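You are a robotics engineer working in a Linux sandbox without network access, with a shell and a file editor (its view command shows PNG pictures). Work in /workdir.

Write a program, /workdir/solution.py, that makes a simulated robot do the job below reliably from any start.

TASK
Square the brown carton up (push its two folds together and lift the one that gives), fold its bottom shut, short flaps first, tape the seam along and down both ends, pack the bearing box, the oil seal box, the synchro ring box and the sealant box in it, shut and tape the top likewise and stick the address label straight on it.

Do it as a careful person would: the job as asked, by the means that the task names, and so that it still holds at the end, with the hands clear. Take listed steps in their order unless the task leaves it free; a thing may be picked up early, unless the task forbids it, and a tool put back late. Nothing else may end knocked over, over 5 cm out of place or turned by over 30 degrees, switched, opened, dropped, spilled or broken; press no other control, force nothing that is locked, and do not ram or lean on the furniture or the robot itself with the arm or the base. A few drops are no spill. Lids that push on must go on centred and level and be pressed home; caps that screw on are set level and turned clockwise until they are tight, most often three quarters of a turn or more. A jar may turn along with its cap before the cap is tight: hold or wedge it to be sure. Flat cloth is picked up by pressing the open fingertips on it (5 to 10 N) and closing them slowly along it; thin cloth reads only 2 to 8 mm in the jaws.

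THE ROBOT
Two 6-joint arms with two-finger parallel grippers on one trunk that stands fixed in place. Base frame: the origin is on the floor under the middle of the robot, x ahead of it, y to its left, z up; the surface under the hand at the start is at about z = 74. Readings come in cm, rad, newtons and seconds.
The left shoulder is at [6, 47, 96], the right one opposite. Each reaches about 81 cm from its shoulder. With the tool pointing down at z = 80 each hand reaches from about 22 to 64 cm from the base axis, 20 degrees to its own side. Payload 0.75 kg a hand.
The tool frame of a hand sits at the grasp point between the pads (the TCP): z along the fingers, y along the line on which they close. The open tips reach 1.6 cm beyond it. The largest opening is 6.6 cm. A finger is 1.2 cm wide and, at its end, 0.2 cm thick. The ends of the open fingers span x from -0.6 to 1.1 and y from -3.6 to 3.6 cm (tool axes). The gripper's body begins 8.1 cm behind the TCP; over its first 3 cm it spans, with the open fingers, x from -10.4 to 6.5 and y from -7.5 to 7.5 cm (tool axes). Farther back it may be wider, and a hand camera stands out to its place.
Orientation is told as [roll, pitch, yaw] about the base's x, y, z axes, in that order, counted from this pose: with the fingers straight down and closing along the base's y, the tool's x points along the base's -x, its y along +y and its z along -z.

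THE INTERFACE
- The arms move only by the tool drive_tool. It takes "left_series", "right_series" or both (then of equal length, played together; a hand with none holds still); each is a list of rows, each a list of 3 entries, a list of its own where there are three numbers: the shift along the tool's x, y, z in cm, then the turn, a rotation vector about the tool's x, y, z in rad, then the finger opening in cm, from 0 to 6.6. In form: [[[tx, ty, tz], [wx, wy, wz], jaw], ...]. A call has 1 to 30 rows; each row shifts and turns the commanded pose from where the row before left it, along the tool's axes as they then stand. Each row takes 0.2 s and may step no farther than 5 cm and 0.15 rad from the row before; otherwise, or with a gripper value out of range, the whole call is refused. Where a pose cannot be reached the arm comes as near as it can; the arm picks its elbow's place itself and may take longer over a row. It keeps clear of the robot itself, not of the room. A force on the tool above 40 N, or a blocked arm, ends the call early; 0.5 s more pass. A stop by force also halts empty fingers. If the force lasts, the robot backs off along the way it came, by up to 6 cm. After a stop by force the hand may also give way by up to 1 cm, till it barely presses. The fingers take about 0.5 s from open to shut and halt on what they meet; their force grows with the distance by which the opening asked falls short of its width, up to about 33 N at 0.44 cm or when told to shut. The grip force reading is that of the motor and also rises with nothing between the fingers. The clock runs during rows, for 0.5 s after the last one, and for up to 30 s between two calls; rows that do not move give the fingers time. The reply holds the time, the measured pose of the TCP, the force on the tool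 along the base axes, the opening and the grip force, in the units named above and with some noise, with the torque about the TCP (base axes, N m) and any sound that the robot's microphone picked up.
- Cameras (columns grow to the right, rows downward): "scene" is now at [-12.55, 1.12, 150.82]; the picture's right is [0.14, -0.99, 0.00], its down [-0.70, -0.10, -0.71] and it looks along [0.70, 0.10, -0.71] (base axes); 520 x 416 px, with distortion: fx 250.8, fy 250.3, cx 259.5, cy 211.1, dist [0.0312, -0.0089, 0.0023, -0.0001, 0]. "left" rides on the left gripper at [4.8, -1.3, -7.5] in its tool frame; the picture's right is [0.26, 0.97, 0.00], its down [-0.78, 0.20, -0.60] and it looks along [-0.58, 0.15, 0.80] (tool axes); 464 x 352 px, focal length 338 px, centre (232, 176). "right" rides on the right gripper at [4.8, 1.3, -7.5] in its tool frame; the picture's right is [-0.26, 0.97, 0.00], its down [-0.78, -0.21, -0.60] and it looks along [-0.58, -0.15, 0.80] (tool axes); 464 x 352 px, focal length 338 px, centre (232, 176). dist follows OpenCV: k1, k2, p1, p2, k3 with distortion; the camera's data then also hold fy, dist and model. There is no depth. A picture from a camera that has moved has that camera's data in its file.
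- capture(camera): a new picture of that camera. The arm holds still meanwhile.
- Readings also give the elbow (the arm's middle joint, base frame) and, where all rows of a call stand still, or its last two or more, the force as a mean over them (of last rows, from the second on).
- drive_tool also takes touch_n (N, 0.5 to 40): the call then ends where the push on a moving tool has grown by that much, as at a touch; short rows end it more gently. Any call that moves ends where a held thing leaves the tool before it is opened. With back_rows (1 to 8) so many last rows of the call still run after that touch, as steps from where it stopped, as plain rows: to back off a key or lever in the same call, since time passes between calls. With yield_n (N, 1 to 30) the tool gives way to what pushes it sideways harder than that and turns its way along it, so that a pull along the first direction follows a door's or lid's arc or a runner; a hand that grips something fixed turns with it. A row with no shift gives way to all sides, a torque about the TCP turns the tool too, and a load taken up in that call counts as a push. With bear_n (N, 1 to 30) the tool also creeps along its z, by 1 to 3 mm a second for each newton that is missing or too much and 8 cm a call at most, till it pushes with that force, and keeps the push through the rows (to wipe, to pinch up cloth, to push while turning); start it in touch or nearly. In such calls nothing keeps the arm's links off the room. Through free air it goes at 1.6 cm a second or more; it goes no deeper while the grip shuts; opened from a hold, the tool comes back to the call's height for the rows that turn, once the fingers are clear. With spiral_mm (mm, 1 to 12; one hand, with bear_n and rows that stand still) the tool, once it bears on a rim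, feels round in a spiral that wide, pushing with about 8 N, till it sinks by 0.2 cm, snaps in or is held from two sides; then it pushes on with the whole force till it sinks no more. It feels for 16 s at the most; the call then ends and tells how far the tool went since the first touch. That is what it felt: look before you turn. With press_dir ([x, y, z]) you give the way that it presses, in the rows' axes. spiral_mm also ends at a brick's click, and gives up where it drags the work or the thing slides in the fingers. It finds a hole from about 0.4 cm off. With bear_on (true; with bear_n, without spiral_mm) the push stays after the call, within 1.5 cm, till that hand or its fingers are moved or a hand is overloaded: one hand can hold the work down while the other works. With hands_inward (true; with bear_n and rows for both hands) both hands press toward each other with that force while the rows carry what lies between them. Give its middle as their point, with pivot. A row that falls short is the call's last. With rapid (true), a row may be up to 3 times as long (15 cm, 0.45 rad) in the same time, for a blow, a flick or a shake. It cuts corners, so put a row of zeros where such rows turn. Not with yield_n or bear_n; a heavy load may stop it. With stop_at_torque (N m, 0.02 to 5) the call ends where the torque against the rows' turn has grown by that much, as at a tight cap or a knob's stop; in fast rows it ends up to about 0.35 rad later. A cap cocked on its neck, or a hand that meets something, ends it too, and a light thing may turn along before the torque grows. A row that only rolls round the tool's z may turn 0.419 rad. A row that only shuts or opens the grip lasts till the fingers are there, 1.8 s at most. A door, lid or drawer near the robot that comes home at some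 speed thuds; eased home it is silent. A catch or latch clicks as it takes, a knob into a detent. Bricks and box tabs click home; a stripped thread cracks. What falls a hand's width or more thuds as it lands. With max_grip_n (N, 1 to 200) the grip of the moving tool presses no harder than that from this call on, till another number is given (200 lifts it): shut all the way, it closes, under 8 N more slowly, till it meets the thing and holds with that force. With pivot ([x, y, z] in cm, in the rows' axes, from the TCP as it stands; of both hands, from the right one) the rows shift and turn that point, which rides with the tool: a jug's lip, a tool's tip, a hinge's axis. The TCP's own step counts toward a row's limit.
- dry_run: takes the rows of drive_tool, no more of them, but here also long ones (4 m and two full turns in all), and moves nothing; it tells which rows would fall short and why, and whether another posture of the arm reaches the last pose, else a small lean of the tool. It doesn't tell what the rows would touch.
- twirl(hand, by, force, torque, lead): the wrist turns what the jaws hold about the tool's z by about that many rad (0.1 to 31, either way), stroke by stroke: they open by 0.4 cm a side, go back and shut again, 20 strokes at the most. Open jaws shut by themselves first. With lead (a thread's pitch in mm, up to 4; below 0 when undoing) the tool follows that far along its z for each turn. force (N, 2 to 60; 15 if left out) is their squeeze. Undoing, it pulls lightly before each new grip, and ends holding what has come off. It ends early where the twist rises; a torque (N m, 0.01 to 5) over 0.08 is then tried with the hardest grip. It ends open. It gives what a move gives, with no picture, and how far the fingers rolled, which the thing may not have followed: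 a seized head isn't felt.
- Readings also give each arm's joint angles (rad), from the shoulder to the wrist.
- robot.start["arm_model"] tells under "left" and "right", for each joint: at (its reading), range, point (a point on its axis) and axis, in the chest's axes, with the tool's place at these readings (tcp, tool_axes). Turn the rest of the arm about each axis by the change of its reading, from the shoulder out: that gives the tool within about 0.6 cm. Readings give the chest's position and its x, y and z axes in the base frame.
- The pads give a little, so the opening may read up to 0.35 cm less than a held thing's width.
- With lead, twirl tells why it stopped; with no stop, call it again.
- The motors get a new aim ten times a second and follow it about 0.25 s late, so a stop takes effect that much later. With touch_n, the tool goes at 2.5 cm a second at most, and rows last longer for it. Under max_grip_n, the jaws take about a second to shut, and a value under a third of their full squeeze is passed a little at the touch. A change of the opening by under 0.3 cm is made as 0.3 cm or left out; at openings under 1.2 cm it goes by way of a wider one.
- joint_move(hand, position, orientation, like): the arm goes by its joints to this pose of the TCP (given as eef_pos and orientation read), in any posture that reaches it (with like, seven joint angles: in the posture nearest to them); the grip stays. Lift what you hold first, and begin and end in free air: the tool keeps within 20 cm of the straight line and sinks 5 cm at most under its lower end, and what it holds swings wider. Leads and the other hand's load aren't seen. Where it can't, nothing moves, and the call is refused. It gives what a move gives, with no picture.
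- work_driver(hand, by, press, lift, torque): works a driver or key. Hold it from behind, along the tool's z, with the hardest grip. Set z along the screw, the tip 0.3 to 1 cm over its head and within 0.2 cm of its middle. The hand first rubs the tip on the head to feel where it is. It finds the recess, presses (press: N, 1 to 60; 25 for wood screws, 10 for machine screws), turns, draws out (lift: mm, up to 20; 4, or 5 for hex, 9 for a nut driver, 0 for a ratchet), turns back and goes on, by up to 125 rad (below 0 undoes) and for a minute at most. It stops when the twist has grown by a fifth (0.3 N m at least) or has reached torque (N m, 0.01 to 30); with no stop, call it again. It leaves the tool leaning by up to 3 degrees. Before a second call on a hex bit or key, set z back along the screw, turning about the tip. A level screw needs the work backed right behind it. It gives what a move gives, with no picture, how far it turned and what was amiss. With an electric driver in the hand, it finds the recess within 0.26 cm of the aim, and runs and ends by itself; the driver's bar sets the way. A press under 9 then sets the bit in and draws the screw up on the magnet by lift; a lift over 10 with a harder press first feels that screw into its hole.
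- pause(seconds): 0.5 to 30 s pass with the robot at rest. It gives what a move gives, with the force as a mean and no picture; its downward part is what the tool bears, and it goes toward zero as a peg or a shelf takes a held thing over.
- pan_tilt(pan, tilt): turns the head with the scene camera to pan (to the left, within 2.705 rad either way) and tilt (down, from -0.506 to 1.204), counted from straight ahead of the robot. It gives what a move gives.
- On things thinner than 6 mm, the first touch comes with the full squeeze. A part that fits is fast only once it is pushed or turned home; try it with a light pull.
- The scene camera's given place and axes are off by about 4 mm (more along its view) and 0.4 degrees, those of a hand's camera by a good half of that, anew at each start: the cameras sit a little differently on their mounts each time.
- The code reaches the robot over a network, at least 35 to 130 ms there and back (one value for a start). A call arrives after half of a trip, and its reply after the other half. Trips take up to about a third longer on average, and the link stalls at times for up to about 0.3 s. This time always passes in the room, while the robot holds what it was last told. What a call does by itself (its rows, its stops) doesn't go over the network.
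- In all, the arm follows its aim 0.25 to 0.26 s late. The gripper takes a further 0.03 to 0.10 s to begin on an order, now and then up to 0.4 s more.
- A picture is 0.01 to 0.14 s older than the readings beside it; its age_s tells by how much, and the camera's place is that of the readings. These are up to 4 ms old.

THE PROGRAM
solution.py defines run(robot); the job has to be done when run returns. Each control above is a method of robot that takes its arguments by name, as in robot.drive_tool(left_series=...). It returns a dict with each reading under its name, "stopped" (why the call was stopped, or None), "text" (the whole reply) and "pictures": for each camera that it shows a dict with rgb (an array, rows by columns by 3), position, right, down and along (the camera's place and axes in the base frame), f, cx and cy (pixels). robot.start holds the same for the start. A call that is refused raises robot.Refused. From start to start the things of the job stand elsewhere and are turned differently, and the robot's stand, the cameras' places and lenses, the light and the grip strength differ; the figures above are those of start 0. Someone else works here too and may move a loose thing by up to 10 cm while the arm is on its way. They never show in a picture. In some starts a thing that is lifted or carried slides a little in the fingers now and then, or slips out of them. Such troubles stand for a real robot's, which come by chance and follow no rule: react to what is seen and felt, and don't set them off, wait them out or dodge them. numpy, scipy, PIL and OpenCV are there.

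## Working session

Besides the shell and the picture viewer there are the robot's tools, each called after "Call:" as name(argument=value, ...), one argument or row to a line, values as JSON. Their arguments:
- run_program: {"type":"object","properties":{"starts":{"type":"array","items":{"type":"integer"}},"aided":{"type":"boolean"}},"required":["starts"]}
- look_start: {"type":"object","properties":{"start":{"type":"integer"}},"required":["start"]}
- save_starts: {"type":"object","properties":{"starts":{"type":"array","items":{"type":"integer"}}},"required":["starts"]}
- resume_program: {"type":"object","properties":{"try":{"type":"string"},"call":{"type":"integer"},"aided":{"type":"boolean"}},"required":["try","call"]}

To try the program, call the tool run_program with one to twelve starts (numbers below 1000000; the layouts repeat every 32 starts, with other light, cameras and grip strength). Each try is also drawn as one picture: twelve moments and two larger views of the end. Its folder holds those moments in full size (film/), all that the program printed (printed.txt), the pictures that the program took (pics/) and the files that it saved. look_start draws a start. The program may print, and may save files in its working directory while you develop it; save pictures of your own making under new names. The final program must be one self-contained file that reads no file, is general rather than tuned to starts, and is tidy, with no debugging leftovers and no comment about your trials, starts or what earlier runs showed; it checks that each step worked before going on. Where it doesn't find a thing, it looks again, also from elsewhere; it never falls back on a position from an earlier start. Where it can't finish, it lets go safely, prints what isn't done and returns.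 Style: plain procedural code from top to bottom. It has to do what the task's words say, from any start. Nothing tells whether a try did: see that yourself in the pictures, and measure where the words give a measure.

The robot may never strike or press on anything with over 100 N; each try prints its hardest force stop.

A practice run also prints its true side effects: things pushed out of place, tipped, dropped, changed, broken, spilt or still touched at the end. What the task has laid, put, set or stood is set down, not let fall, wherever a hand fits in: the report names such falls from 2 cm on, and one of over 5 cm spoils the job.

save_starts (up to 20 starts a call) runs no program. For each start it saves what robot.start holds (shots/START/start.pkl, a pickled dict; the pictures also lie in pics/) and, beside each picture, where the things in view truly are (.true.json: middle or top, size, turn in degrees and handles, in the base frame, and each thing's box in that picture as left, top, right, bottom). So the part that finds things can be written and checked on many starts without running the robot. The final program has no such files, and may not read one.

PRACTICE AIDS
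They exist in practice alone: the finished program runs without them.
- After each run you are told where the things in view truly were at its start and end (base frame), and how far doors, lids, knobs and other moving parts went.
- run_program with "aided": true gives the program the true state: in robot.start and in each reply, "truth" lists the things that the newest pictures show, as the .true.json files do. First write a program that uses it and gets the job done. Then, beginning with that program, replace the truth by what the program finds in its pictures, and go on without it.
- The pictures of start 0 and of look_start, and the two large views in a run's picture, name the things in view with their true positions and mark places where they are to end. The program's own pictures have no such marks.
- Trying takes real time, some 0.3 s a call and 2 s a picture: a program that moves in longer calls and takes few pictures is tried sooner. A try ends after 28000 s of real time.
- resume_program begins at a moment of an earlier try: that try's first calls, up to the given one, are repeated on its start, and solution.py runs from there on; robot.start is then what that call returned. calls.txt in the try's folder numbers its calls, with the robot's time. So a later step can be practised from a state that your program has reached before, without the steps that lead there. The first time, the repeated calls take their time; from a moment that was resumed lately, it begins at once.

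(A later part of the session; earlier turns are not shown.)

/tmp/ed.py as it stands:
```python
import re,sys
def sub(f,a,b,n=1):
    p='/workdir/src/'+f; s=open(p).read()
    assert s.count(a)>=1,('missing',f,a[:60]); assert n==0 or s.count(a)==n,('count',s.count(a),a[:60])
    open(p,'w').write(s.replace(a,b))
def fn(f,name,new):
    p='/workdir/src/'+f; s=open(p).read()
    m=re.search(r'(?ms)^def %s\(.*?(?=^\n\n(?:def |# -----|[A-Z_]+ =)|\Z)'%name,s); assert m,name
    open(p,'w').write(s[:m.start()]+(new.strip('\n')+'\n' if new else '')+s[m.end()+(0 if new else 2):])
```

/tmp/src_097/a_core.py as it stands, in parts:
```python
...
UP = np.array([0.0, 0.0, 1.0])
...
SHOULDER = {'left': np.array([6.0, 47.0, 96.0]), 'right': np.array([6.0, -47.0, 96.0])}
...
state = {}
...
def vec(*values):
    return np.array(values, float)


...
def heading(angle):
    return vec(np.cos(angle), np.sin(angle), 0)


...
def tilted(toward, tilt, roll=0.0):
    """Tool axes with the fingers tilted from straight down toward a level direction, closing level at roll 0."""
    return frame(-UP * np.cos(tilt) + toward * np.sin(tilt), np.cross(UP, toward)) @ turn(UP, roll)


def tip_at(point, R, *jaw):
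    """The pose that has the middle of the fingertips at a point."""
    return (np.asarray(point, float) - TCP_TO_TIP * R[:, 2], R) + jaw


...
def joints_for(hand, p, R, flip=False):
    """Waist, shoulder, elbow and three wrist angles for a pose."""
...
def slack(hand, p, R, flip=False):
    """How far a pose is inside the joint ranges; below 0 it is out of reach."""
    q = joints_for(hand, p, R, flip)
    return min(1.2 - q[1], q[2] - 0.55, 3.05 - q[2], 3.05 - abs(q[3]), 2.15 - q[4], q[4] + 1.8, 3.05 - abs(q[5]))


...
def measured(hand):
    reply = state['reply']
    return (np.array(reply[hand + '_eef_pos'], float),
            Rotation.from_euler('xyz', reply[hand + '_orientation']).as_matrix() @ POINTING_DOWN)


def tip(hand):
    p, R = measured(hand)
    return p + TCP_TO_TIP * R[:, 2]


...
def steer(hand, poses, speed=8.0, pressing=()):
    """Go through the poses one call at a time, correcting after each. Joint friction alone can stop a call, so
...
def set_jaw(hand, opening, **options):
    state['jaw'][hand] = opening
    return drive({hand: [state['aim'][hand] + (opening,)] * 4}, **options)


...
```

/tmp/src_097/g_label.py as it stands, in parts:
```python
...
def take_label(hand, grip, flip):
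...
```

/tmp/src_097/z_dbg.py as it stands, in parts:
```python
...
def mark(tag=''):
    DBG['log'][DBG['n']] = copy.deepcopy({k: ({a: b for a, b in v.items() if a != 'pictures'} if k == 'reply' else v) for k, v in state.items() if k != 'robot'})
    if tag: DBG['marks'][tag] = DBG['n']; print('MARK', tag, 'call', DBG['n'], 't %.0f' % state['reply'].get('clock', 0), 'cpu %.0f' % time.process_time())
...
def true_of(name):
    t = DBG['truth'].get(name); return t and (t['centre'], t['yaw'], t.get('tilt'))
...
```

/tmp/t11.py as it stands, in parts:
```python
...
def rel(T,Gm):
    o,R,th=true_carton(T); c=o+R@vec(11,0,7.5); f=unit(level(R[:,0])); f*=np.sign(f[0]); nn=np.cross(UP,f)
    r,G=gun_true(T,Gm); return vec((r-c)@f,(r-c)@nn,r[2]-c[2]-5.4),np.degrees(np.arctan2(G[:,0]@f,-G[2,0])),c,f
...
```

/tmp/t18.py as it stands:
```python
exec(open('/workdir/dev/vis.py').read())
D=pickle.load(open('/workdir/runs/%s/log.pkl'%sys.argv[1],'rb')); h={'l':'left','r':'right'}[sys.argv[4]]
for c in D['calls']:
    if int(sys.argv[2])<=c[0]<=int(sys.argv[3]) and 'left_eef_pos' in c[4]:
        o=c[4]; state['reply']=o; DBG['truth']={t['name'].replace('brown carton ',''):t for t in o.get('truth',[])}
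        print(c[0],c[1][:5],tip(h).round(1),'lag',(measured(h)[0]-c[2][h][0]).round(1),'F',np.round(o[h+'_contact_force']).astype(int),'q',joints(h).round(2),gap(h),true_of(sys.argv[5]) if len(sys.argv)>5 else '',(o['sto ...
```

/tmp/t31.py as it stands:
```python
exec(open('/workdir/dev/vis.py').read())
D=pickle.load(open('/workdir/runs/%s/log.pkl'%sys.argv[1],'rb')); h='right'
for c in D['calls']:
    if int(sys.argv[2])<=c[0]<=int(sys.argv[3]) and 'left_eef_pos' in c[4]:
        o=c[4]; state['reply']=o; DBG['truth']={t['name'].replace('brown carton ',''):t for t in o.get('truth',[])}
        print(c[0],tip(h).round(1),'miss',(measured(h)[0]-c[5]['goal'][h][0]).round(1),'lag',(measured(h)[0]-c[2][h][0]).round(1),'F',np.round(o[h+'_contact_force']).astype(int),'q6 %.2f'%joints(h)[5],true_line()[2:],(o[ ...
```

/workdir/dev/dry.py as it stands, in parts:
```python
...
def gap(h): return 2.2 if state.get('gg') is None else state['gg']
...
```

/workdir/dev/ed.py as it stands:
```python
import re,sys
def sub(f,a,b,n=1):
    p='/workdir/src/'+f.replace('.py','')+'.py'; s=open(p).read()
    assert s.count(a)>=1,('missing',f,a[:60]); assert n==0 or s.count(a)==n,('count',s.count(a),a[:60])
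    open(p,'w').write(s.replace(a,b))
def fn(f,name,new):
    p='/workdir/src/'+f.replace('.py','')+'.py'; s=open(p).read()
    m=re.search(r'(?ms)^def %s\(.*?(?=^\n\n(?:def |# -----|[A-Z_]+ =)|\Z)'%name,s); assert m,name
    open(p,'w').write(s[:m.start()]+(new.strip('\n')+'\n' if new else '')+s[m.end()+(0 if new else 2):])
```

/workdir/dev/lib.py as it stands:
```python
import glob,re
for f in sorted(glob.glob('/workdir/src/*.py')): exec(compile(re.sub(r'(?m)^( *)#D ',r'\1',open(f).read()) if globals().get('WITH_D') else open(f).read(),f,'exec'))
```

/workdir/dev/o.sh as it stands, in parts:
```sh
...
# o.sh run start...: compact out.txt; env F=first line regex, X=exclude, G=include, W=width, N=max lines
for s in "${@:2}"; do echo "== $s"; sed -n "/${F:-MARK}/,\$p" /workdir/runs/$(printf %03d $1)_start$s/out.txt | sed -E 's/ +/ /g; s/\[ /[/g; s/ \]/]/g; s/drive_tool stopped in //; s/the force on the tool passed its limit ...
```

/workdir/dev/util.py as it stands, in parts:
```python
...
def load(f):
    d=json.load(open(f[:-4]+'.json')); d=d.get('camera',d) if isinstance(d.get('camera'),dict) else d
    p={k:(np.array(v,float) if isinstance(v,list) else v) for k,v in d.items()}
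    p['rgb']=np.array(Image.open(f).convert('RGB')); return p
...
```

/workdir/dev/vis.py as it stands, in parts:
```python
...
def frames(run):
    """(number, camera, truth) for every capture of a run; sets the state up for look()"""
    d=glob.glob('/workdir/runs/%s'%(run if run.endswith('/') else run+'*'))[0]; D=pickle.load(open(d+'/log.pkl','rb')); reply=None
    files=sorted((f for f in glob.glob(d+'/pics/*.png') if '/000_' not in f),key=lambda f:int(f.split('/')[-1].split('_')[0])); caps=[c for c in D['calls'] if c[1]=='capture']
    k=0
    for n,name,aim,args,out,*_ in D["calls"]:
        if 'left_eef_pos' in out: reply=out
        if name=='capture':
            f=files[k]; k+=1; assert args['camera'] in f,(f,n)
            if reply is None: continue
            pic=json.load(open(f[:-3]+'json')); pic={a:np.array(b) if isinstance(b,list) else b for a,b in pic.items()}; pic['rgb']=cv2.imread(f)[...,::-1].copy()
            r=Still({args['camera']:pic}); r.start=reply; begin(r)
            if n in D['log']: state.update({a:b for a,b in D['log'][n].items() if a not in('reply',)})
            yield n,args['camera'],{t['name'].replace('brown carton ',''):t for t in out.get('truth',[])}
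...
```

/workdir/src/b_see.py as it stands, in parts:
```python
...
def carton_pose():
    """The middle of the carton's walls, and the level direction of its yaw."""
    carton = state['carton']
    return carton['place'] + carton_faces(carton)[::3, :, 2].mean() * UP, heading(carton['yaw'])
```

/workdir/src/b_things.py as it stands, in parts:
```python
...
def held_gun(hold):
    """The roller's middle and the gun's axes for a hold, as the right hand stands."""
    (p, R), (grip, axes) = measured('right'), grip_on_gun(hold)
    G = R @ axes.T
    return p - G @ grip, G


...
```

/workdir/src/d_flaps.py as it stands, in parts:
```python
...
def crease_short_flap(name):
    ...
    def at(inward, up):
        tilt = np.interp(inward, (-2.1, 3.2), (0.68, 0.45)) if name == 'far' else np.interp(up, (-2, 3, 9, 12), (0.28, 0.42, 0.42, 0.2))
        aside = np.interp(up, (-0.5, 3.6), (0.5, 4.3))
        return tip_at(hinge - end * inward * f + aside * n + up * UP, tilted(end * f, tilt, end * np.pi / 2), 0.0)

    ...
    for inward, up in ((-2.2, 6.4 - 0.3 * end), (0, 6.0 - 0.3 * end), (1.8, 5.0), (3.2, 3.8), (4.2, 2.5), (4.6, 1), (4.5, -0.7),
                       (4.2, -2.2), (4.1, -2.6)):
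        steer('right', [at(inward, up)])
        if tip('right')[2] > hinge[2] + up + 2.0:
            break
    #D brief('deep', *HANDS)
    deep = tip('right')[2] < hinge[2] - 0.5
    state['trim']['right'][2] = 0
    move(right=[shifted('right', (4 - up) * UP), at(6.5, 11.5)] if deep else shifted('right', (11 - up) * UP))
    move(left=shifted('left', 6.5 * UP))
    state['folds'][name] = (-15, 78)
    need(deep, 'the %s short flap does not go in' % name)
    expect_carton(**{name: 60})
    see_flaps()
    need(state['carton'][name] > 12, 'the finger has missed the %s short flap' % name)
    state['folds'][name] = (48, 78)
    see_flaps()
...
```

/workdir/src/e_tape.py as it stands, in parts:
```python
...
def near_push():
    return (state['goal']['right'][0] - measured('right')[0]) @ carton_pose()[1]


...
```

```bash
cd /workdir && cat src/g_label.py
```

```text
# ---------------------------------------------------------------- the label
# The label is pinched at its near end. A grip tells how far askew the fingers come, how far aside from the middle
# they pinch, and how the hand is rolled.

LABEL_GRIPS = {'left': ((-0.2, 0), (0.1, 0), (-0.5, 0), (-0.8, 0), (-0.55, 1.0), (-0.85, 1.5)),
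               'right': ((0.9, -0.5), (1.1, -1.0), (1.3, -1.3))}
LOOK_BACK = 2.5
NEAREST_X = 34.8


def pinch_point(end, f, skew, aside, _):
    return end + (1.75 - 0.45 * abs(skew)) * f + aside * np.cross(UP, f)


def fetching(grip):
    """Poses that come up to the label's free end, pinch it and peel it up off the feeder."""
    middle, along = state['label']
    R = tilted(turn(UP, grip[0]) @ along, 1.25, grip[2])
    pinch = pinch_point(middle - LABEL_LENGTH / 2 * along, along, *grip) + 0.35 * UP
    return [tip_at(pinch - back * unit(level(R[:, 2])) + ahead * along + up * UP, R)
            for back, ahead, up in ((6, -1, 0), (3, 0, 0), (0, 0, 0), (0, 0.6, 1.9), (0, 1.3, 4.3), (0, 1.8, 7.2), (0, 1.8, 13))]


def laying(end, f, grip):
    """Poses that hold the label level, a little short of its place, then set its far end on and lay it down."""
    def holding(ahead, up, tilt):
        R = tilted(f, tilt, grip[2])
        return tip_at(pinch_point(end, f, *grip) + ahead * f + up * UP, turn(np.sign(R[2, 1]) * R[:, 1], grip[0]) @ R)

    free = LABEL_LENGTH - 1.5
    return [holding(-LOOK_BACK, 8.3, 1.55)] + [holding(free * (1 - np.cos(a)), 0.4 + free * np.sin(a), 1.0)
                                      for a in (0.95, 0.75, 0.6, 0.45, 0.3, 0.15, 0.0)]


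def label_end():
    """Where the label's near end goes on the carton, and the way along it."""
    middle, f = carton_pose()
    return middle + (HEIGHT / 2 + CARD) * UP - LABEL_LENGTH / 2 * f, f


def way_with_label():
    """The hand, grip and wrist postures, for fetching and laying, that keep farthest from the joints' limits, from a
    straight wrist and from the carton; first of all, by how much."""
    ways = []
    for hand in HANDS:
        for grip in ((*place, roll) for place in LABEL_GRIPS[hand] for roll in (-np.pi / 2, np.pi / 2)):
            fetch, lay = ([comfort(hand, poses, flip) for flip in (False, True)] for poses in (fetching(grip), laying(*label_end(), grip)))
            q = np.array([joints_for(hand, *pose) for pose in fetching(grip)])
            room = min(0.1 + 0.06 * clearance(hand, q, ['carton']).min(), 0.7 * q[:6, 4].min() - 0.12, 0.2)
            awkward = 0.06 * abs(grip[0] + 0.2) + 0.03 * (SIDE[hand] * grip[2] > 0)
            ways += [(min(fetch[a] - 0.04, lay[b], room) - awkward + 0.02 * (a == b), hand, grip, a, b)
                     for a in (False, True) for b in (False, True)]
    #D print('label way', max(ways))
    return max(ways)


def draw_carton_nearer(by):
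    """Hook the right fingers behind the shut carton and draw it away from the feeder."""
    middle, f = carton_pose()
    behind = lambda out, up: tip_at(middle + (LENGTH / 2 + 1 + out) * f + (HEIGHT / 2 + up) * UP, tilted(f, 0.15), OPEN)
    travel('right', behind(2, 5))
    confirm_carton()
    steer('right', [behind(2, 2), behind(2, -2.5)])
    steer('right', [behind(-share * by, -2.5) for share in (0.2, 0.6, 1.0)], 4)
    move(right=[behind(1.5 - by, -2), behind(1.5 - by, 7)])
    expect_carton(place=state['carton']['place'] - by * f)
    park('right')
    see_carton(HANDS)


def take_label(hand, grip, flip):
    before = state['label'][0]
    poses = fetching(grip)
    travel(hand, poses[0] + (3.0,), flip)
    see_label()
    need(np.linalg.norm(state['label'][0] - before) < 1.5, 'the label has been moved')
    if np.linalg.norm(measured(hand)[0] - poses[0][0]) > 5:
        travel(hand, poses[0], flip)
    steer(hand, poses[:3] + poses[2:3])
    set_jaw(hand, 0)
    #D print('pinched', tip(hand), true_of('address label')); mark()
    steer(hand, poses[3:], 4)
    #D print('off', tip(hand), true_of('address label')); mark()


def aim_label(hand, grip, flip):
    """Hold the label over the carton and straighten it by sight; returns the poses that lay it down."""
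    end, along = label_end()
    travel(hand, laying(end, along, grip)[0], flip)
    for looks in range(3):
        steer(hand, laying(end, along, grip)[:1] * 2)
        see_carton()
        middle, f = carton_pose()
        seen = see_held_label(hand, along) or see_held_label(hand, along)
        need(seen or looks, 'the label is not in the hand')
        if seen is None:
            break
        askew = wrap(bearing(f) - seen[1], np.pi)
        #D print('over', tip(hand), true_of('address label'), true_line()); mark()
        end = middle + (HEIGHT / 2 + CARD) * UP + level(end - LOOK_BACK * along - seen[0]) @ turn(UP, askew).T
        along = turn(UP, askew) @ along
        if abs(askew) < 0.05:
            break
    return laying(end, along, grip)


def put_label_on():
    """Lay the label along the seam with one hand, and hold it down with the other while the fingers peel off."""
    see_carton(HANDS)
    see_label()
    if way_with_label()[0] < 0 and state['carton']['place'][0] > NEAREST_X + 1.5:
        draw_carton_nearer(min(state['carton']['place'][0] - NEAREST_X, 6))
    _, hand, grip, fetch_flip, lay_flip = way_with_label()
    take_label(hand, grip, fetch_flip)
    poses = aim_label(hand, grip, lay_flip)
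    steer(hand, poses[1:3])
    steer(hand, poses[3:-2], 4)
    p, R = poses[-1]
    steer(hand, [(p + (feel_table(hand, (p, R), (2.0, 1.3)) + 1.2) * UP, R)] * 2, 4)
    #D print('down', tip(hand), true_of('address label')); mark()
    (middle, f), helper = carton_pose(), other(hand)
    axes = tilted(unit(np.cross(UP, f) - f), 0.6) if helper == 'right' else tilted(-np.cross(UP, f), 0.9)
    pressing = lambda up: tip_at(middle + (HEIGHT / 2 + CARD + up) * UP, axes, 0.0)
    travel(helper, pressing(6))
    steer(helper, [pressing(4), pressing(2)])
    move(4, **{helper: pressing(-2)})
    set_jaw(hand, 1.5)
    back = unit(level(R[:, 2]))
    move(3, **{hand: shifted(hand, 0.6 * UP - 6 * back)})
    move(**{hand: shifted(hand, 6 * UP - 3 * back)})
    move(**{helper: pressing(6)})
    #D print('out', true_of('address label'), true_line()); mark()


def press_label():
    """Press the label on all along, and see that it lies straight."""
    for hand in HANDS:
        park(hand)
    see_carton(HANDS)
    middle, f = carton_pose()
    top = middle + (HEIGHT / 2 + CARD) * UP
    centre, along = seek('the label', lambda picture: find_label(picture, top[2], (*top[:2], 14), bearing(f)))
    R = tilted(along, 0.0)
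    travel('right', tip_at(centre + 6 * UP, R, 5.5))
    for s in (4.8, 1.6, -1.6, -4.8):
        steer('right', [tip_at(centre + s * along + 2.5 * UP, R)])
        move(6, right=[tip_at(centre + s * along + z * UP, R) for z in (-1.5, 3)])
    move(right=shifted('right', 6 * UP))
    park('right')
    #D print('label', centre - top, np.degrees(bearing(along) - bearing(f)).round(1), true_of('address label'), true_line())
    if abs(wrap(bearing(along) - bearing(f), np.pi)) > 0.15:
        raise Failed('the label is askew')
```

```bash
cd /workdir && cat > /tmp/t43.py <<'E'
exec(open('/workdir/dev/lib.py').read())
for place,yaw in (((41.2,-11),.06),((42.2,-10),.06),((42.2,-12),.18),((40,-12),-.04),((39,-17),.06)):
  f=heading(yaw); n=np.cross(UP,f)
  for end in (1,-1):
    hinge=vec(*place,86.6)+end*11*f+4.7*UP
    out=[]
    for i,u,tu,au in ((4.1,-2.6,-2.6,-2.6),(4.1,4,-2.6,-2.6),(4.1,8,8,8),(5.5,12,12,12),(6.5,11.5,11.5,11.5),(5.5,11,9,11),(4.1,11,9,-2)):
        t=np.interp(i,(-2.1,3.2),(.68,.45)) if end>0 else np.interp(tu, (-2, 3, 9, 12), (0.28, 0.42, 0.42, 0.2)); a=np.interp(au,(-.5,3.6),(.5,4.3))
        p,R,_=tip_at(hinge-end*i*f+a*n+u*UP,tilted(end*f,t,end*np.pi/2),0); q=joints_for('right',p,R)
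        out.append('%.2f(%.0f %.1f %.1f)'%(slack('right',p,R),np.linalg.norm(p-20*R[:,2]-SHOULDER['right']),q[3],q[4]))
    print(place,yaw,end,*out)
E
python3 /tmp/t43.py; python3 /tmp/t18.py 097_start113 850 860 l;  python3 /tmp/t18.py 097_start125 889 894 l; python3 /tmp/t31.py 097_start113 714 720
```

```text
(41.2, -11) 0.06 1 0.51(50 -0.4 0.9) 0.59(52 -0.4 1.1) 0.39(56 -0.3 1.3) 0.31(57 -0.3 1.4) 0.39(57 -0.3 1.4) 0.35(57 -0.3 1.4) 0.49(55 -0.3 1.3)
(41.2, -11) 0.06 -1 0.63(52 0.2 1.5) 0.47(54 0.2 1.7) 0.05(59 0.3 2.1) -0.01(60 0.2 2.0) -0.24(60 0.2 2.2) -0.35(61 0.4 2.3) 0.09(58 0.3 2.1)
(42.2, -10) 0.06 1 0.53(52 -0.4 1.0) 0.60(54 -0.3 1.1) 0.27(58 -0.3 1.4) 0.17(59 -0.3 1.5) 0.26(58 -0.3 1.4) 0.22(58 -0.3 1.4) 0.39(57 -0.3 1.4)
(42.2, -10) 0.06 -1 0.58(53 0.2 1.5) 0.43(55 0.2 1.7) -0.35(61 0.4 2.2) -0.35(61 0.2 2.2) -0.35(62 0.2 2.2) -0.35(63 0.4 2.3) 0.02(60 0.3 2.1)
(42.2, -12) 0.18 1 0.66(50 -0.3 0.9) 0.72(52 -0.3 1.0) 0.45(56 -0.3 1.2) 0.38(57 -0.3 1.3) 0.46(56 -0.3 1.3) 0.42(56 -0.3 1.3) 0.51(55 -0.3 1.3)
(42.2, -12) 0.18 -1 0.63(52 0.2 1.5) 0.45(54 0.2 1.7) 0.08(59 0.3 2.1) 0.07(59 0.1 2.0) -0.11(60 0.2 2.1) -0.35(61 0.3 2.3) 0.05(58 0.3 2.1)
(40, -12) -0.04 1 0.38(49 -0.4 0.9) 0.47(51 -0.4 1.1) 0.48(55 -0.4 1.3) 0.39(56 -0.4 1.4) 0.45(56 -0.4 1.4) 0.43(56 -0.4 1.4) 0.55(54 -0.4 1.3)
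(40, -12) -0.04 -1 0.67(50 0.2 1.4) 0.53(53 0.2 1.6) 0.20(58 0.3 1.9) 0.15(59 0.2 1.9) 0.05(59 0.2 2.0) -0.11(60 0.4 2.1) 0.19(57 0.3 2.0)
(39, -17) 0.06 1 0.51(45 -0.4 0.8) 0.60(47 -0.4 1.0) 0.60(51 -0.3 1.1) 0.62(52 -0.3 1.3) 0.59(51 -0.3 1.2) 0.61(52 -0.3 1.2) 0.68(50 -0.3 1.2)
(39, -17) 0.06 -1 0.78(46 0.2 1.4) 0.59(49 0.2 1.6) 0.30(54 0.3 1.8) 0.34(55 0.1 1.8) 0.30(55 0.2 1.8) 0.17(56 0.3 2.0) 0.24(53 0.3 1.9)
850 drive [58.2 11.2 81.7] lag [-0.5  0.3 -0.9] F [-6  6  3] q [-0.74  0.81  1.67 -0.7  -0.69 -1.14] 3.01  
851 drive [61.2 10.2 81.7] lag [-0.5  0.2 -1. ] F [-7  6  4] q [-0.71  0.87  1.53 -0.73 -0.61 -1.07] 3.01  
852 drive [61.3 10.3 81.8] lag [-0.5  0.2 -1. ] F [-7  6  4] q [-0.71  0.87  1.52 -0.74 -0.6  -1.06] 3.01  
853 drive [61.6 10.2 82.3] lag [-0.2  0.1 -0.5] F [-8  4  8] q [-0.71  0.87  1.51 -0.74 -0.61 -1.06] 0.59  
854 drive [61.6 10.3 82.3] lag [-0.8  0.2 -2.4] F [-9  5 -2] q [-0.71  0.86  1.51 -0.78 -0.58 -1.02] 0.63  
855 drive [61.8 10.4 82.5] lag [-1.4  0.5 -5.7] F [ -5   1 -15] q [-0.7   0.84  1.5  -0.82 -0.51 -0.96] 0.66  
856 drive [62.7 10.4 83.3] lag [ -1.7   0.7 -10.6] F [-2  0 -1] q [-0.69  0.84  1.46 -0.92 -0.48 -0.86] 0.59  stopped in row 8 (
857 drive [62.6 10.4 83.2] lag [-0.1  0.  -0.1] F [-3  1  0] q [-0.69  0.84  1.46 -0.92 -0.48 -0.86] 0.59  
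858 drive [62.6 10.4 83.3] lag [ -1.7   0.7 -10.6] F [-1  0 -3] q [-0.69  0.84  1.46 -0.92 -0.47 -0.86] 0.59  stopped in row 23 
859 drive [62.6 10.4 83.3] lag [-0.1  0.  -0.1] F [-4  2 -2] q [-0.69  0.84  1.46 -0.92 -0.47 -0.86] 0.59  
860 joint [ 33.6 -12.4 105.3] lag [-29.2 -22.9  21.4] F [-3 11 -2] q [-1.46  0.83  0.92 -1.55 -1.26 -0.17] 0.03  
889 drive [61.1  9.  81.8] lag [-0.4  0.1 -0.9] F [-10   8   5] q [-0.8   0.94  1.36 -1.18 -0.72 -0.75] 0.48  
890 drive [61.1  9.  81.8] lag [-0.9  0.  -2.8] F [-1 -2 -6] q [-0.8   0.94  1.36 -1.22 -0.7  -0.72] 0.48  
891 drive [61.1  9.  81.8] lag [-2.  -0.2 -6.7] F [ -4  -5 -19] q [-0.8   0.92  1.35 -1.28 -0.67 -0.65] 0.51  
892 drive [61.6  8.9 82.2] lag [ -3.1  -0.4 -12.6] F [-3  2 -2] q [-0.79  0.92  1.32 -1.34 -0.66 -0.58] 0.51  stopped in row 8 (
893 drive [61.6  8.8 82.5] lag [-0.  -0.1  0.3] F [-4  2  2] q [-0.79  0.92  1.32 -1.34 -0.66 -0.56] 0.03  
894 drive [64.1  9.  92. ] lag [-0.3 -0.3 -1.8] F [ 1 -1 -5] q [-0.76  0.8   1.28 -1.35 -0.65 -0.48] 0.03  
714 [ 44.5 -14.4  83.1] miss [ 0.7 -0.2  1. ] lag [ 1.2 -0.4  1.2] F [ 3  0 18] q6 2.93 [ 40.8 -13.7  79.2] yaw -1 up -0/90 th 90 bB90 bT2 fB90 fT-19 lB90 lT93 rB90 rT82 
715 [ 44.3 -14.3  83. ] miss [ 0.6 -0.1  1.1] lag [ 1.1 -0.3  1. ] F [ 1 -3 17] q6 2.87 [ 40.8 -13.7  79.2] yaw -1 up -0/90 th 90 bB90 bT3 fB90 fT-19 lB90 lT94 rB90 rT84 
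716 [ 44.4 -14.1  83.1] miss [0.6 0.2 1.2] lag [ 1.7 -0.1  2.2] F [ 5 -1 25] q6 2.92 [ 40.8 -13.7  79.2] yaw -1 up -0/90 th 90 bB90 bT4 fB90 fT-19 lB90 lT93 rB90 rT82 
717 [ 44.5 -13.9  83.1] miss [0.7 0.3 1.2] lag [2.4 0.2 3.4] F [ 6 -2 36] q6 2.94 [ 40.8 -13.7  79.2] yaw -1 up 0/90 th 90 bB90 bT5 fB90 fT-20 lT93 rB90 rT81 
718 [ 44.5 -13.9  83.2] miss [0.7 0.3 1.3] lag [2.4 0.2 3.5] F [-1  0  3] q6 2.94 [ 40.7 -13.7  79.2] yaw -1 up 0/90 th 88 bB90 bT5 fB90 fT38 lT92 rB90 rT84 stopped in row 12 
719 [ 44.6 -13.6  83.4] miss [0.8 0.6 1.5] lag [2.5 0.5 3.7] F [ 5  5 15] q6 3.03 [ 40.7 -13.7  79.2] yaw -1 up 0/90 th 88 bB90 bT6 fB90 fT38 lT92 rB90 rT84 
720 [ 43.1 -14.3  95.5] miss [-1.2 -0.  -2.8] lag [1.2 0.2 0.6] F [ 2  2 -6] q6 2.42 [ 40.6 -13.8  79.2] yaw -1 up -0/90 th 88 bB90 fB90 fT38 lT88 rB90 rT84 
```

```bash
cd /workdir && python3 - <<'E'
exec(open('/workdir/dev/ed.py').read())
sub('d_flaps',"at(6.5, 11.5)]","at(4 + 1.5 * end, 11.7)]")
E
python3 dev/dry.py 0 6 | cut -c1-200; cat > /tmp/t44.py <<'E'
exec(open('/workdir/dev/vis.py').read())
import re
for run in sys.argv[1:]:
  for d in sorted(glob.glob('/workdir/runs/%s_start*'%run)):
    try: D=pickle.load(open(d+'/log.pkl','rb'))
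    except Exception: continue
    txt=open(d+'/out.txt').read()
    if 'pinched' not in txt: continue
    way=re.findall(r'label way (.*)',txt)[-1]; hand='left' if 'left' in way else 'right'
    n0=[v for k,v in D['marks'].items() if k.startswith('13 ')][0]; prev=None
    for c in D['calls']:
        o=c[4]
        if c[0]>n0 and 'left_eef_pos' in o:
            T={t['name']:t for t in o.get('truth',[])}
            if c[5]['jaw'][hand]==0 and prev and prev[0]==3.0:
                state['reply']=prev[1]; t=prev[2]; st=D['log'][max(k for k in D['log'] if k<=c[0])]
                al=heading(np.radians(t['yaw']+90)); B=np.stack([al,np.cross(UP,al),UP]); end=vec(*t['centre'])-5.7*al
                a=B@(tip(hand)-end); state['reply']=o
                print(d[-12:],way[way.index(',')+2:][:34].replace('np.float64',''),'tip-end',a.round(1),'seen-true',(B@(st['label'][0]-t['centre'])).round(1),'gap',gap(hand)); break
            prev=(c[5]['jaw'][hand],o,T.get('address label') or prev and prev[2])
E
python3 /tmp/t44.py 093 094 095 097
```

```text
0 | [ 41.2 -11. ]
6 | upr:clr0.0 | [ 39. -17.]Traceback (most recent call last):
  File "/tmp/t44.py", line 10, in <module>
    n0=[v for k,v in D['marks'].items() if k.startswith('13 ')][0]; prev=None
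       ~~~~~~~~~~~~~~~~~~~~~~~~~~~~~~~~~~~~~~~~~~~~~~~~~~~~~~~~^^^
IndexError: list index out of range
```

```bash
cd /workdir && sed -i "s/k.startswith('13 ')/'putting the label' in k/" /tmp/t44.py && python3 /tmp/t44.py 093 094 095 097
```

```text
Traceback (most recent call last):
  File "/tmp/t44.py", line 10, in <module>
    n0=[v for k,v in D['marks'].items() if 'putting the label' in k][0]; prev=None
       ~~~~~~~~~~~~~~~~~~~~~~~~~~~~~~~~~~~~~~~~~~~~~~~~~~~~~~~~~~~~~^^^
IndexError: list index out of range
```

```bash
cd /workdir && sed -i "s/if 'putting the label' in k\]\[0\]/if 'putting the label' in k] or [0]; n0=n0[0]/" /tmp/t44.py && python3 /tmp/t44.py 094 095 097
```

```text
/094_start32 'left', (-0.2, 0, -1.5707963267948 tip-end [ 1.4 -0.   0.1] seen-true [-0.2 -0.   0. ] gap 0.09
/094_start33 'left', (-0.2, 0, -1.5707963267948 tip-end [ 1.6 -0.1  0.2] seen-true [0.2 0.1 0. ] gap 0.07
/094_start34 'left', (-0.8, 0, -1.5707963267948 tip-end [ 1.2 -0.1  0.2] seen-true [-0.3 -0.1  0. ] gap 0.27
/094_start38 'left', (-0.85, 1.5, -1.5707963267 tip-end [1.7 1.5 0.1] seen-true [0.1 0.  0. ] gap 0.53
/094_start44 'left', (-0.2, 0, -1.5707963267948 tip-end [ 1.5 -0.1  0.3] seen-true [-0.1  0.   0. ] gap 0.02
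/094_start52 'left', (-0.8, 0, -1.5707963267948 tip-end [1.2 0.1 0.1] seen-true [-0.3  0.1  0. ] gap 0.0
/094_start55 'right', (1.3, -1.3, 1.57079632679 tip-end [ 1.2 -1.1  0.3] seen-true [-0.1  0.1  0. ] gap 0.0
/095_start67 'left', (-0.2, 0, -1.5707963267948 tip-end [ 1.7 -0.   0.2] seen-true [0.1 0.1 0. ] gap 0.03
/095_start68 'left', (-0.2, 0, -1.5707963267948 tip-end [1.9 0.1 0.3] seen-true [0.2 0.1 0. ] gap 0.08
/095_start70 'right', (1.3, -1.3, 1.57079632679 tip-end [ 1.1 -1.2  0.2] seen-true [-0.1  0.1  0. ] gap 0.0
/095_start74 'left', (-0.2, 0, -1.5707963267948 tip-end [ 2.  -0.   0.2] seen-true [0.4 0.2 0. ] gap 0.03
/095_start75 'left', (-0.2, 0, -1.5707963267948 tip-end [ 1.8 -0.1  0.3] seen-true [0.1 0.  0. ] gap 0.04
/095_start78 'left', (-0.2, 0, -1.5707963267948 tip-end [ 1.7 -0.   0.2] seen-true [-0.   0.1  0. ] gap 0.1
/095_start79 'left', (-0.2, 0, -1.5707963267948 tip-end [ 1.5 -0.1  0.3] seen-true [-0.  0.  0.] gap 0.04
/095_start88 'left', (-0.85, 1.5, -1.5707963267 tip-end [1.5 1.6 0. ] seen-true [0.1 0.  0. ] gap 0.02
097_start103 'left', (-0.2, 0, -1.5707963267948 tip-end [1.7 0.1 0.2] seen-true [-0.   0.1  0. ] gap 0.03
097_start113 'left', (-0.2, 0, -1.5707963267948 tip-end [ 1.6 -0.   0.3] seen-true [-0.1  0.1  0. ] gap 0.59
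097_start115 'left', (-0.2, 0, -1.5707963267948 tip-end [ 1.7 -0.   0.3] seen-true [0.  0.1 0. ] gap 0.0
097_start118 'left', (-0.2, 0, -1.5707963267948 tip-end [ 1.8 -0.2  0.2] seen-true [0.2 0.  0. ] gap 0.0
097_start121 'left', (-0.2, 0, -1.5707963267948 tip-end [ 1.4 -0.  -0. ] seen-true [-0.1  0.1  0. ] gap 0.12
097_start125 'left', (-0.2, 0, -1.5707963267948 tip-end [ 1.8 -0.   0.3] seen-true [0.2 0.1 0. ] gap 0.48
```

```bash
cd /workdir && python3 - <<'E'
exec(open('/workdir/dev/ed.py').read())
sub('g_label',"""def take_label(hand, grip, flip):
    before = state['label'][0]
""",'''def take_label(hand, grip, flip):
    """Pinch the label and peel it off. Fingers that don't shut have the feeder's lip between them too, and draw back."""
    before = state['label'][0]
''')
sub('g_label',"""    set_jaw(hand, 0)
    #D print('pinched', tip(hand), true_of('address label')); mark()
""","""    set_jaw(hand, 0)
    for _ in range(3):
        if gap(hand) > 0.22:
            #D print('lip in the fingers', gap(hand))
            set_jaw(hand, 1.4)
            poses = [(p - 0.55 * state['label'][1], R) for p, R in poses]
            steer(hand, poses[2:3] * 2, 4)
            set_jaw(hand, 0)
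    #D print('pinched', gap(hand), tip(hand), true_of('address label')); mark()
""")
E
cat /tmp/t28.py; python3 /tmp/t28.py 097 125 118 121 | cut -c1-200 | head -120
```

```text
exec(open('/workdir/dev/vis.py').read())
import re
RUN=sys.argv[1]
exec(open('/tmp/t11.py').read().split('RUN=sys.argv[1]')[1].split('for s in')[0])
for s in map(int,sys.argv[2:]):
    D=pickle.load(open('/workdir/runs/%s_start%d/log.pkl'%(RUN,s),'rb')); C={c[0]:c for c in D['calls']}
    txt=open('/workdir/runs/%s_start%d/out.txt'%(RUN,s)).read()
    for t1,t2,a,b,res in re.findall(r'(?s)#(\d+) top .*?#(\d+) top .*?#(\d+) lean .*?#(\d+) (?:not )?stuck .*?near ([\d.]+)',txt):
        t1,t2,a,b=int(t1),int(t2),int(a),int(b); state.update(D['log'][a]); top=[]; wall=[]; mid,ff=carton_pose(); last=None; lastrip=None
        for n in range(t1,b+1):
            if n not in C or C[n][1]!='drive_tool': continue
            state['reply']=C[n][4]; T={t['name'].replace('brown carton ',''):t for t in C[n][4].get('truth',[])}
            try: r,lean,c,f=rel(T,held_gun(state['hold'])[1])
            except Exception: continue
            hd=''.join(l[7:11] for l in C[n][4]['text'].split('\n') if l.startswith('heard'))
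            if n<=t2 and r[0]>-11.5: last='%.1f,%.1f'%tuple(r[:2])
            if n<=t2 and 'rip' in hd: lastrip='%.1f'%r[0]
            if n>=a and r[0]>-12.9 and len(wall)<4: wall.append('%.1f,%.1f,%.1f g%.2f%s'%(r[0],r[1],r[2],gap('right')-state['loose'],' '+hd.upper() if hd else ''))
            if n==a: la='%.1f,%.1f,%.1f L%.0f'%(*r,lean)
        print(s,res,'top',last,'rip',lastrip,'lean',la,'wall',' | '.join(wall))
125 1.00 top -10.4,-0.6 rip -9.7 lean -14.1,-0.5,-0.0 L66 wall -12.8,-0.6,-2.1 g0.00 | -12.8,-0.3,-2.4 g0.00 | -12.7,-0.3,-2.5 g0.00 | -12.8,-0.4,-3.3 g0.10
125 1.00 top -10.6,-0.5 rip -9.5 lean -14.0,0.3,-0.7 L53 wall -12.4,0.6,-2.2 g0.00 | -12.4,0.8,-2.5 g0.00 | -12.3,0.4,-2.7 g0.03 | -12.3,0.7,-2.9 g0.06
118 1.00 top -10.0,0.0 rip -10.0 lean -14.4,-0.8,0.7 L68 wall -12.6,-0.5,-1.4 g0.00 | -12.5,-0.3,-1.8 g0.00 | -12.6,-0.3,-2.0 g0.00 | -12.5,-0.3,-2.2 g0.04 RIP
118 1.00 top -10.1,-0.2 rip -9.4 lean -14.1,-0.5,0.3 L56 wall -12.8,-0.2,-1.3 g0.00 | -12.5,-0.3,-1.4 g0.00 | -12.4,-0.1,-1.8 g0.00 | -12.3,-0.0,-1.9 g0.00
121 0.00 top -11.0,1.3 rip -9.0 lean -16.3,1.8,0.3 L59 wall -12.9,2.3,-2.7 g0.20 | -12.8,2.3,-2.7 g0.26 | -12.7,2.4,-2.7 g0.34 | -12.6,2.6,-2.2 g0.41
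121 1.00 top -10.4,0.7 rip -9.5 lean -16.2,1.0,0.9 L63 wall -12.8,1.6,-1.3 g0.01 | -12.8,1.6,-1.9 g0.07 | -12.8,1.6,-2.7 g0.14 | -12.7,1.7,-2.5 g0.22
121 1.00 top -10.0,0.9 rip -10.0 lean -16.6,1.1,0.7 L62 wall -12.6,1.3,-1.0 g0.01 | -12.7,1.4,-1.5 g0.02 | -12.6,1.2,-1.8 g0.03 | -12.6,1.1,-2.2 g0.10
```

```bash
cd /workdir && cat > /tmp/t45.py <<'E'
exec(open('/workdir/dev/vis.py').read())
import re
exec(open('/tmp/t11.py').read().split('RUN=sys.argv[1]')[1].split('for s in')[0])
for RUN in sys.argv[1:]:
  for d in sorted(glob.glob('/workdir/runs/%s_start*'%RUN)):
    D=pickle.load(open(d+'/log.pkl','rb')); C={c[0]:c for c in D['calls']}; txt=open(d+'/out.txt').read()
    def at(n):
        state['reply']=C[n][4]; T={t['name'].replace('brown carton ',''):t for t in C[n][4].get('truth',[])}
        return rel(T,held_gun(state['hold'])[1])
    for t1,t2,body,res in re.findall(r'(?s)#(\d+) top .*?#(\d+) top (.*?) cut .*?near ([\d.]+)',txt):
        state.update(D['log'][int(t2)]); lat=[]
        for n in range(int(t1),int(t2)+1):
            try:
                r=at(n)[0]
                if -11.3<r[0]<-3: lat.append(r[1])
            except Exception: pass
        out=[]
        for n,no,aside in re.findall(r'#(\d+) (not )?stuck ([-\d.]+)',body):
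            n=int(n); state.update(D['log'][n])
            try: r,lean,c,f=at(n)
            except Exception: continue
            lag=(C[n][2]['right'][0]-measured('right')[0])@carton_pose()[1]
            out.append('%s[%.1f %4.1f %.1f L%.0f g%.2f p%.1f]'%('no' if no else 'SNAP' if 'snap' in C[n][4]['text'] else 'YES',r[0],r[1]-lat[-1],r[2],lean,gap('right')-state['loose'],near_push()))
        print(d[-12:].replace('start',''),res,'g%.0f'%C[n][4]['right_grasp_force'],'end %.1f'%lat[-1],*out)
E
python3 /tmp/t45.py 095 097
```

```text
/095_67 0.71 g33 end -1.5 YES[-12.7  1.9 -2.6 L52 g0.03 p1.4]
/095_67 0.57 g33 end -0.7 no[-12.2 -0.2 0.4 L74 g0.13 p-1.2] no[-13.9  2.4 -1.6 L66 g0.00 p-0.0] no[-14.4 -0.4 -1.4 L66 g0.00 p-0.1] no[-14.0  1.2 -1.7 L66 g0.00 p-0.0] no[-13.4  3.9 -1.7 L66 g0.00 p-0.1] no[-14.8 -1.6 -1.5 L66 g0.00 p0.1]
/095_67 1.00 g34 end -0.0 YES[-12.5  0.7 -2.1 L66 g0.00 p1.0]
/095_67 1.00 g33 end -1.2 YES[-12.4  1.9 -2.2 L60 g0.00 p1.4]
/095_68 0.00 g28 end -0.9 no[-12.1  0.3 0.4 L74 g0.00 p0.0] no[-12.0  0.3 0.6 L75 g0.00 p0.0] no[-12.3  0.1 0.2 L75 g0.12 p0.0] no[-12.1  0.2 0.3 L75 g0.12 p0.2] no[-12.2  2.5 0.4 L75 g0.12 p0.0] no[-13.0 -1.4 -2.4 L68 g0.00 p0.0]
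/095_68 1.00 g28 end -0.4 YES[-12.5  0.0 -2.6 L68 g0.04 p1.6]
/095_68 1.00 g28 end 0.1 no[-12.5  0.7 -3.5 L52 g0.16 p0.9] no[-12.4  2.1 -4.3 L49 g0.24 p1.2] YES[-12.4 -0.4 -5.0 L46 g0.32 p1.0]
/095_70 1.00 g33 end -0.4 YES[-12.5 -1.1 -3.3 L59 g0.08 p1.0]
/095_70 1.00 g33 end 0.4 YES[-12.4 -0.4 -3.2 L49 g0.14 p1.0]
/095_71 0.00 g20 end 0.0 no[-12.4  1.9 -5.0 L54 g0.22 p0.9] no[-12.4  3.6 -5.3 L53 g0.22 p0.6] no[-12.4  0.5 -5.4 L53 g0.22 p0.7] no[-12.5  2.1 -5.4 L52 g0.22 p0.7] no[-12.5  4.7 -5.2 L53 g0.22 p0.8] no[-12.5 -0.6 -5.4 L53 g0.22 p0.7]
/095_71 0.00 g20 end 0.2 no[-12.3  0.7 -4.1 L46 g0.18 p0.7] no[-12.3  2.7 -4.5 L46 g0.07 p0.9] no[-12.3  0.0 -4.6 L45 g0.09 p0.8] no[-12.4  1.6 -4.7 L45 g0.08 p0.8] no[-12.3  4.0 -4.7 L45 g0.08 p0.7] no[-12.4 -1.3 -4.7 L45 g0.08 p0.9]
/095_71 0.00 g20 end 0.3 no[-12.3  0.4 -4.1 L47 g0.14 p0.7] no[-12.3  2.2 -4.1 L47 g0.14 p0.6] no[-12.4 -0.7 -4.3 L46 g0.13 p0.5] no[-12.4  0.5 -4.4 L45 g0.13 p0.5] no[-12.4  3.3 -4.2 L46 g0.13 p0.6] no[-12.3 -1.9 -4.4 L46 g0.13 p0.6]
/095_71 0.00 g20 end 0.1 no[-12.4  0.5 -4.9 L51 g0.24 p0.8] no[-12.4  2.3 -5.0 L51 g0.24 p0.6] no[-12.3 -0.4 -4.8 L51 g0.24 p0.6] no[-12.5  0.8 -4.9 L50 g0.24 p0.7] no[-12.3  3.4 -4.9 L51 g0.24 p0.6] no[-12.4 -1.6 -5.1 L50 g0.24 p0.6]
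/095_72 1.00 g33 end -0.9 YES[-12.5  0.8 -2.4 L56 g0.02 p1.1]
/095_74 1.00 g32 end -0.1 YES[-12.6  1.2 -2.2 L68 g0.00 p1.4]
/095_74 1.00 g33 end 0.5 YES[-12.6  1.1 -2.0 L69 g0.00 p1.1]
/095_75 1.00 g33 end 0.0 YES[-12.5  0.1 -2.3 L63 g0.00 p1.0]
/095_75 1.00 g33 end -0.0 YES[-12.6  0.9 -2.2 L66 g0.00 p1.3]
/095_78 1.00 g32 end -0.6 YES[-12.5  0.3 -2.6 L52 g0.08 p1.2]
/095_78 1.00 g32 end -0.3 YES[-12.5  0.7 -2.3 L53 g0.05 p1.4]
/095_79 1.00 g33 end -0.6 YES[-12.7  0.1 -2.4 L65 g0.04 p1.3]
/095_79 1.00 g33 end 0.0 no[-12.5 -0.0 -2.7 L52 g0.08 p1.1] no[-12.4  1.6 -2.9 L51 g0.08 p1.4] YES[-12.4 -1.1 -3.6 L49 g0.16 p1.4]
/095_88 1.00 g34 end -1.0 YES[-12.5  1.6 -2.5 L50 g0.03 p1.4]
/095_88 1.00 g32 end -0.1 YES[-12.3  0.6 -2.1 L57 g0.00 p1.3]
/095_90 1.00 g30 end -0.7 YES[-12.5  0.3 -2.4 L56 g0.08 p0.9]
097_103 1.00 g33 end 0.4 YES[-12.6  0.9 -2.5 L65 g0.00 p1.5]
097_103 1.00 g33 end 0.9 no[-12.6  1.4 -2.3 L64 g0.00 p1.4] YES[-12.7 -0.2 -2.4 L64 g0.00 p1.3]
097_104 1.00 g33 end -0.4 YES[-12.8 -0.0 -2.1 L55 g0.03 p1.0]
097_112 1.00 g23 end 1.2 no[-12.8  0.5 -2.0 L67 g0.09 p1.1] YES[-12.7 -0.9 -1.8 L65 g0.15 p1.2]
097_112 1.00 g23 end 1.1 SNAP[-12.5 -0.5 -2.0 L64 g0.24 p1.1]
097_112 1.00 g23 end 0.7 no[-12.6  0.3 -2.4 L66 g0.12 p1.1] SNAP[-12.5 -1.2 -2.2 L64 g0.21 p1.1]
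097_112 1.00 g23 end 1.4 no[-12.6  0.2 -2.3 L65 g0.18 p1.0] YES[-12.6 -1.2 -2.0 L62 g0.24 p1.0]
097_113 1.00 g29 end -0.1 YES[-12.5  0.2 -3.6 L63 g0.10 p0.9]
097_113 1.00 g29 end -0.6 YES[-12.5  0.0 -3.0 L62 g0.17 p1.1]
097_115 1.00 g29 end -0.8 YES[-12.6  0.3 -2.3 L65 g0.07 p1.1]
097_115 1.00 g29 end 0.3 no[-12.3  0.2 -3.3 L57 g0.14 p1.0] YES[-12.1 -1.4 -3.4 L53 g0.22 p1.2]
097_118 1.00 g33 end 0.0 YES[-12.5 -0.4 -2.2 L65 g0.04 p1.3]
097_118 1.00 g32 end -0.2 no[-12.5  0.1 -2.4 L51 g0.08 p1.1] no[-12.4 -1.3 -3.1 L48 g0.16 p1.3] YES[-12.2  1.4 -2.5 L47 g0.20 p1.4]
097_121 0.00 g25 end 1.3 no[-12.6  1.6 -2.4 L42 g0.54 p1.1] SNAP[-12.9 -0.0 -3.1 L41 g0.55 p0.6]
097_121 1.00 g25 end 0.7 no[-12.4  1.1 -1.9 L46 g0.49 p1.1] YES[-12.6  0.2 -2.9 L43 g0.55 p1.3]
097_121 1.00 g25 end 0.9 no[-12.3  0.2 -1.7 L52 g0.31 p0.9] YES[-12.3 -0.9 -1.9 L48 g0.40 p1.2]
097_125 1.00 g27 end -0.6 no[-12.8  0.2 -3.3 L61 g0.10 p1.0] no[-12.7 -1.5 -3.7 L56 g0.23 p1.0] YES[-12.4  1.4 -3.4 L53 g0.37 p1.2]
097_125 1.00 g27 end -0.5 no[-12.1  1.1 -2.4 L44 g0.27 p0.9] no[-12.0  0.2 -2.5 L41 g0.34 p1.1] no[-12.0  2.9 -2.1 L40 g0.40 p1.3] YES[-11.9  1.4 -2.3 L39 g0.44 p1.5]
097_126 1.00 g25 end -0.2 YES[-12.5 -0.3 -2.4 L66 g0.03 p1.1]
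```

```bash
cd /workdir; wc -l src/*.py; cat dev/mk.sh; cat dev/o.sh
```

```text
   424 src/a_core.py
   370 src/b_see.py
   208 src/b_things.py
   247 src/c_open.py
   357 src/d_flaps.py
   301 src/e_tape.py
   184 src/f_pack.py
   162 src/g_label.py
    67 src/h_job.py
   119 src/z_dbg.py
  2439 total
#!/bin/bash
# mk.sh [< body]  -> solution.py (debug build) from src/*.py;  final.sh strips the '#D ' lines
cd /workdir; { cat src/*.py | sed 's/^\( *\)#D /\1/'; [ -t 0 ] || cat; } > solution.py; python3 -m py_compile solution.py && rm -rf __pycache__
#!/bin/bash
# o.sh run start...: compact out.txt; env F=first line regex, X=exclude, G=include, W=width, N=max lines
for s in "${@:2}"; do echo "== $s"; sed -n "/${F:-MARK}/,\$p" /workdir/runs/$(printf %03d $1)_start$s/out.txt | sed -E 's/ +/ /g; s/\[ /[/g; s/ \]/]/g; s/drive_tool stopped in //; s/the force on the tool passed its limit at//; s/\(the readings.*//; s/Not done:.*//; s/ up -?0\/-?(90|0)//; s/share //; s/\. / /g; s/\.\]/]/g' | grep -Ev "${X:-zzzz}" | grep -E "${G:-.}" | cut -c1-${W:-150} | head -${N:-200}; done
```

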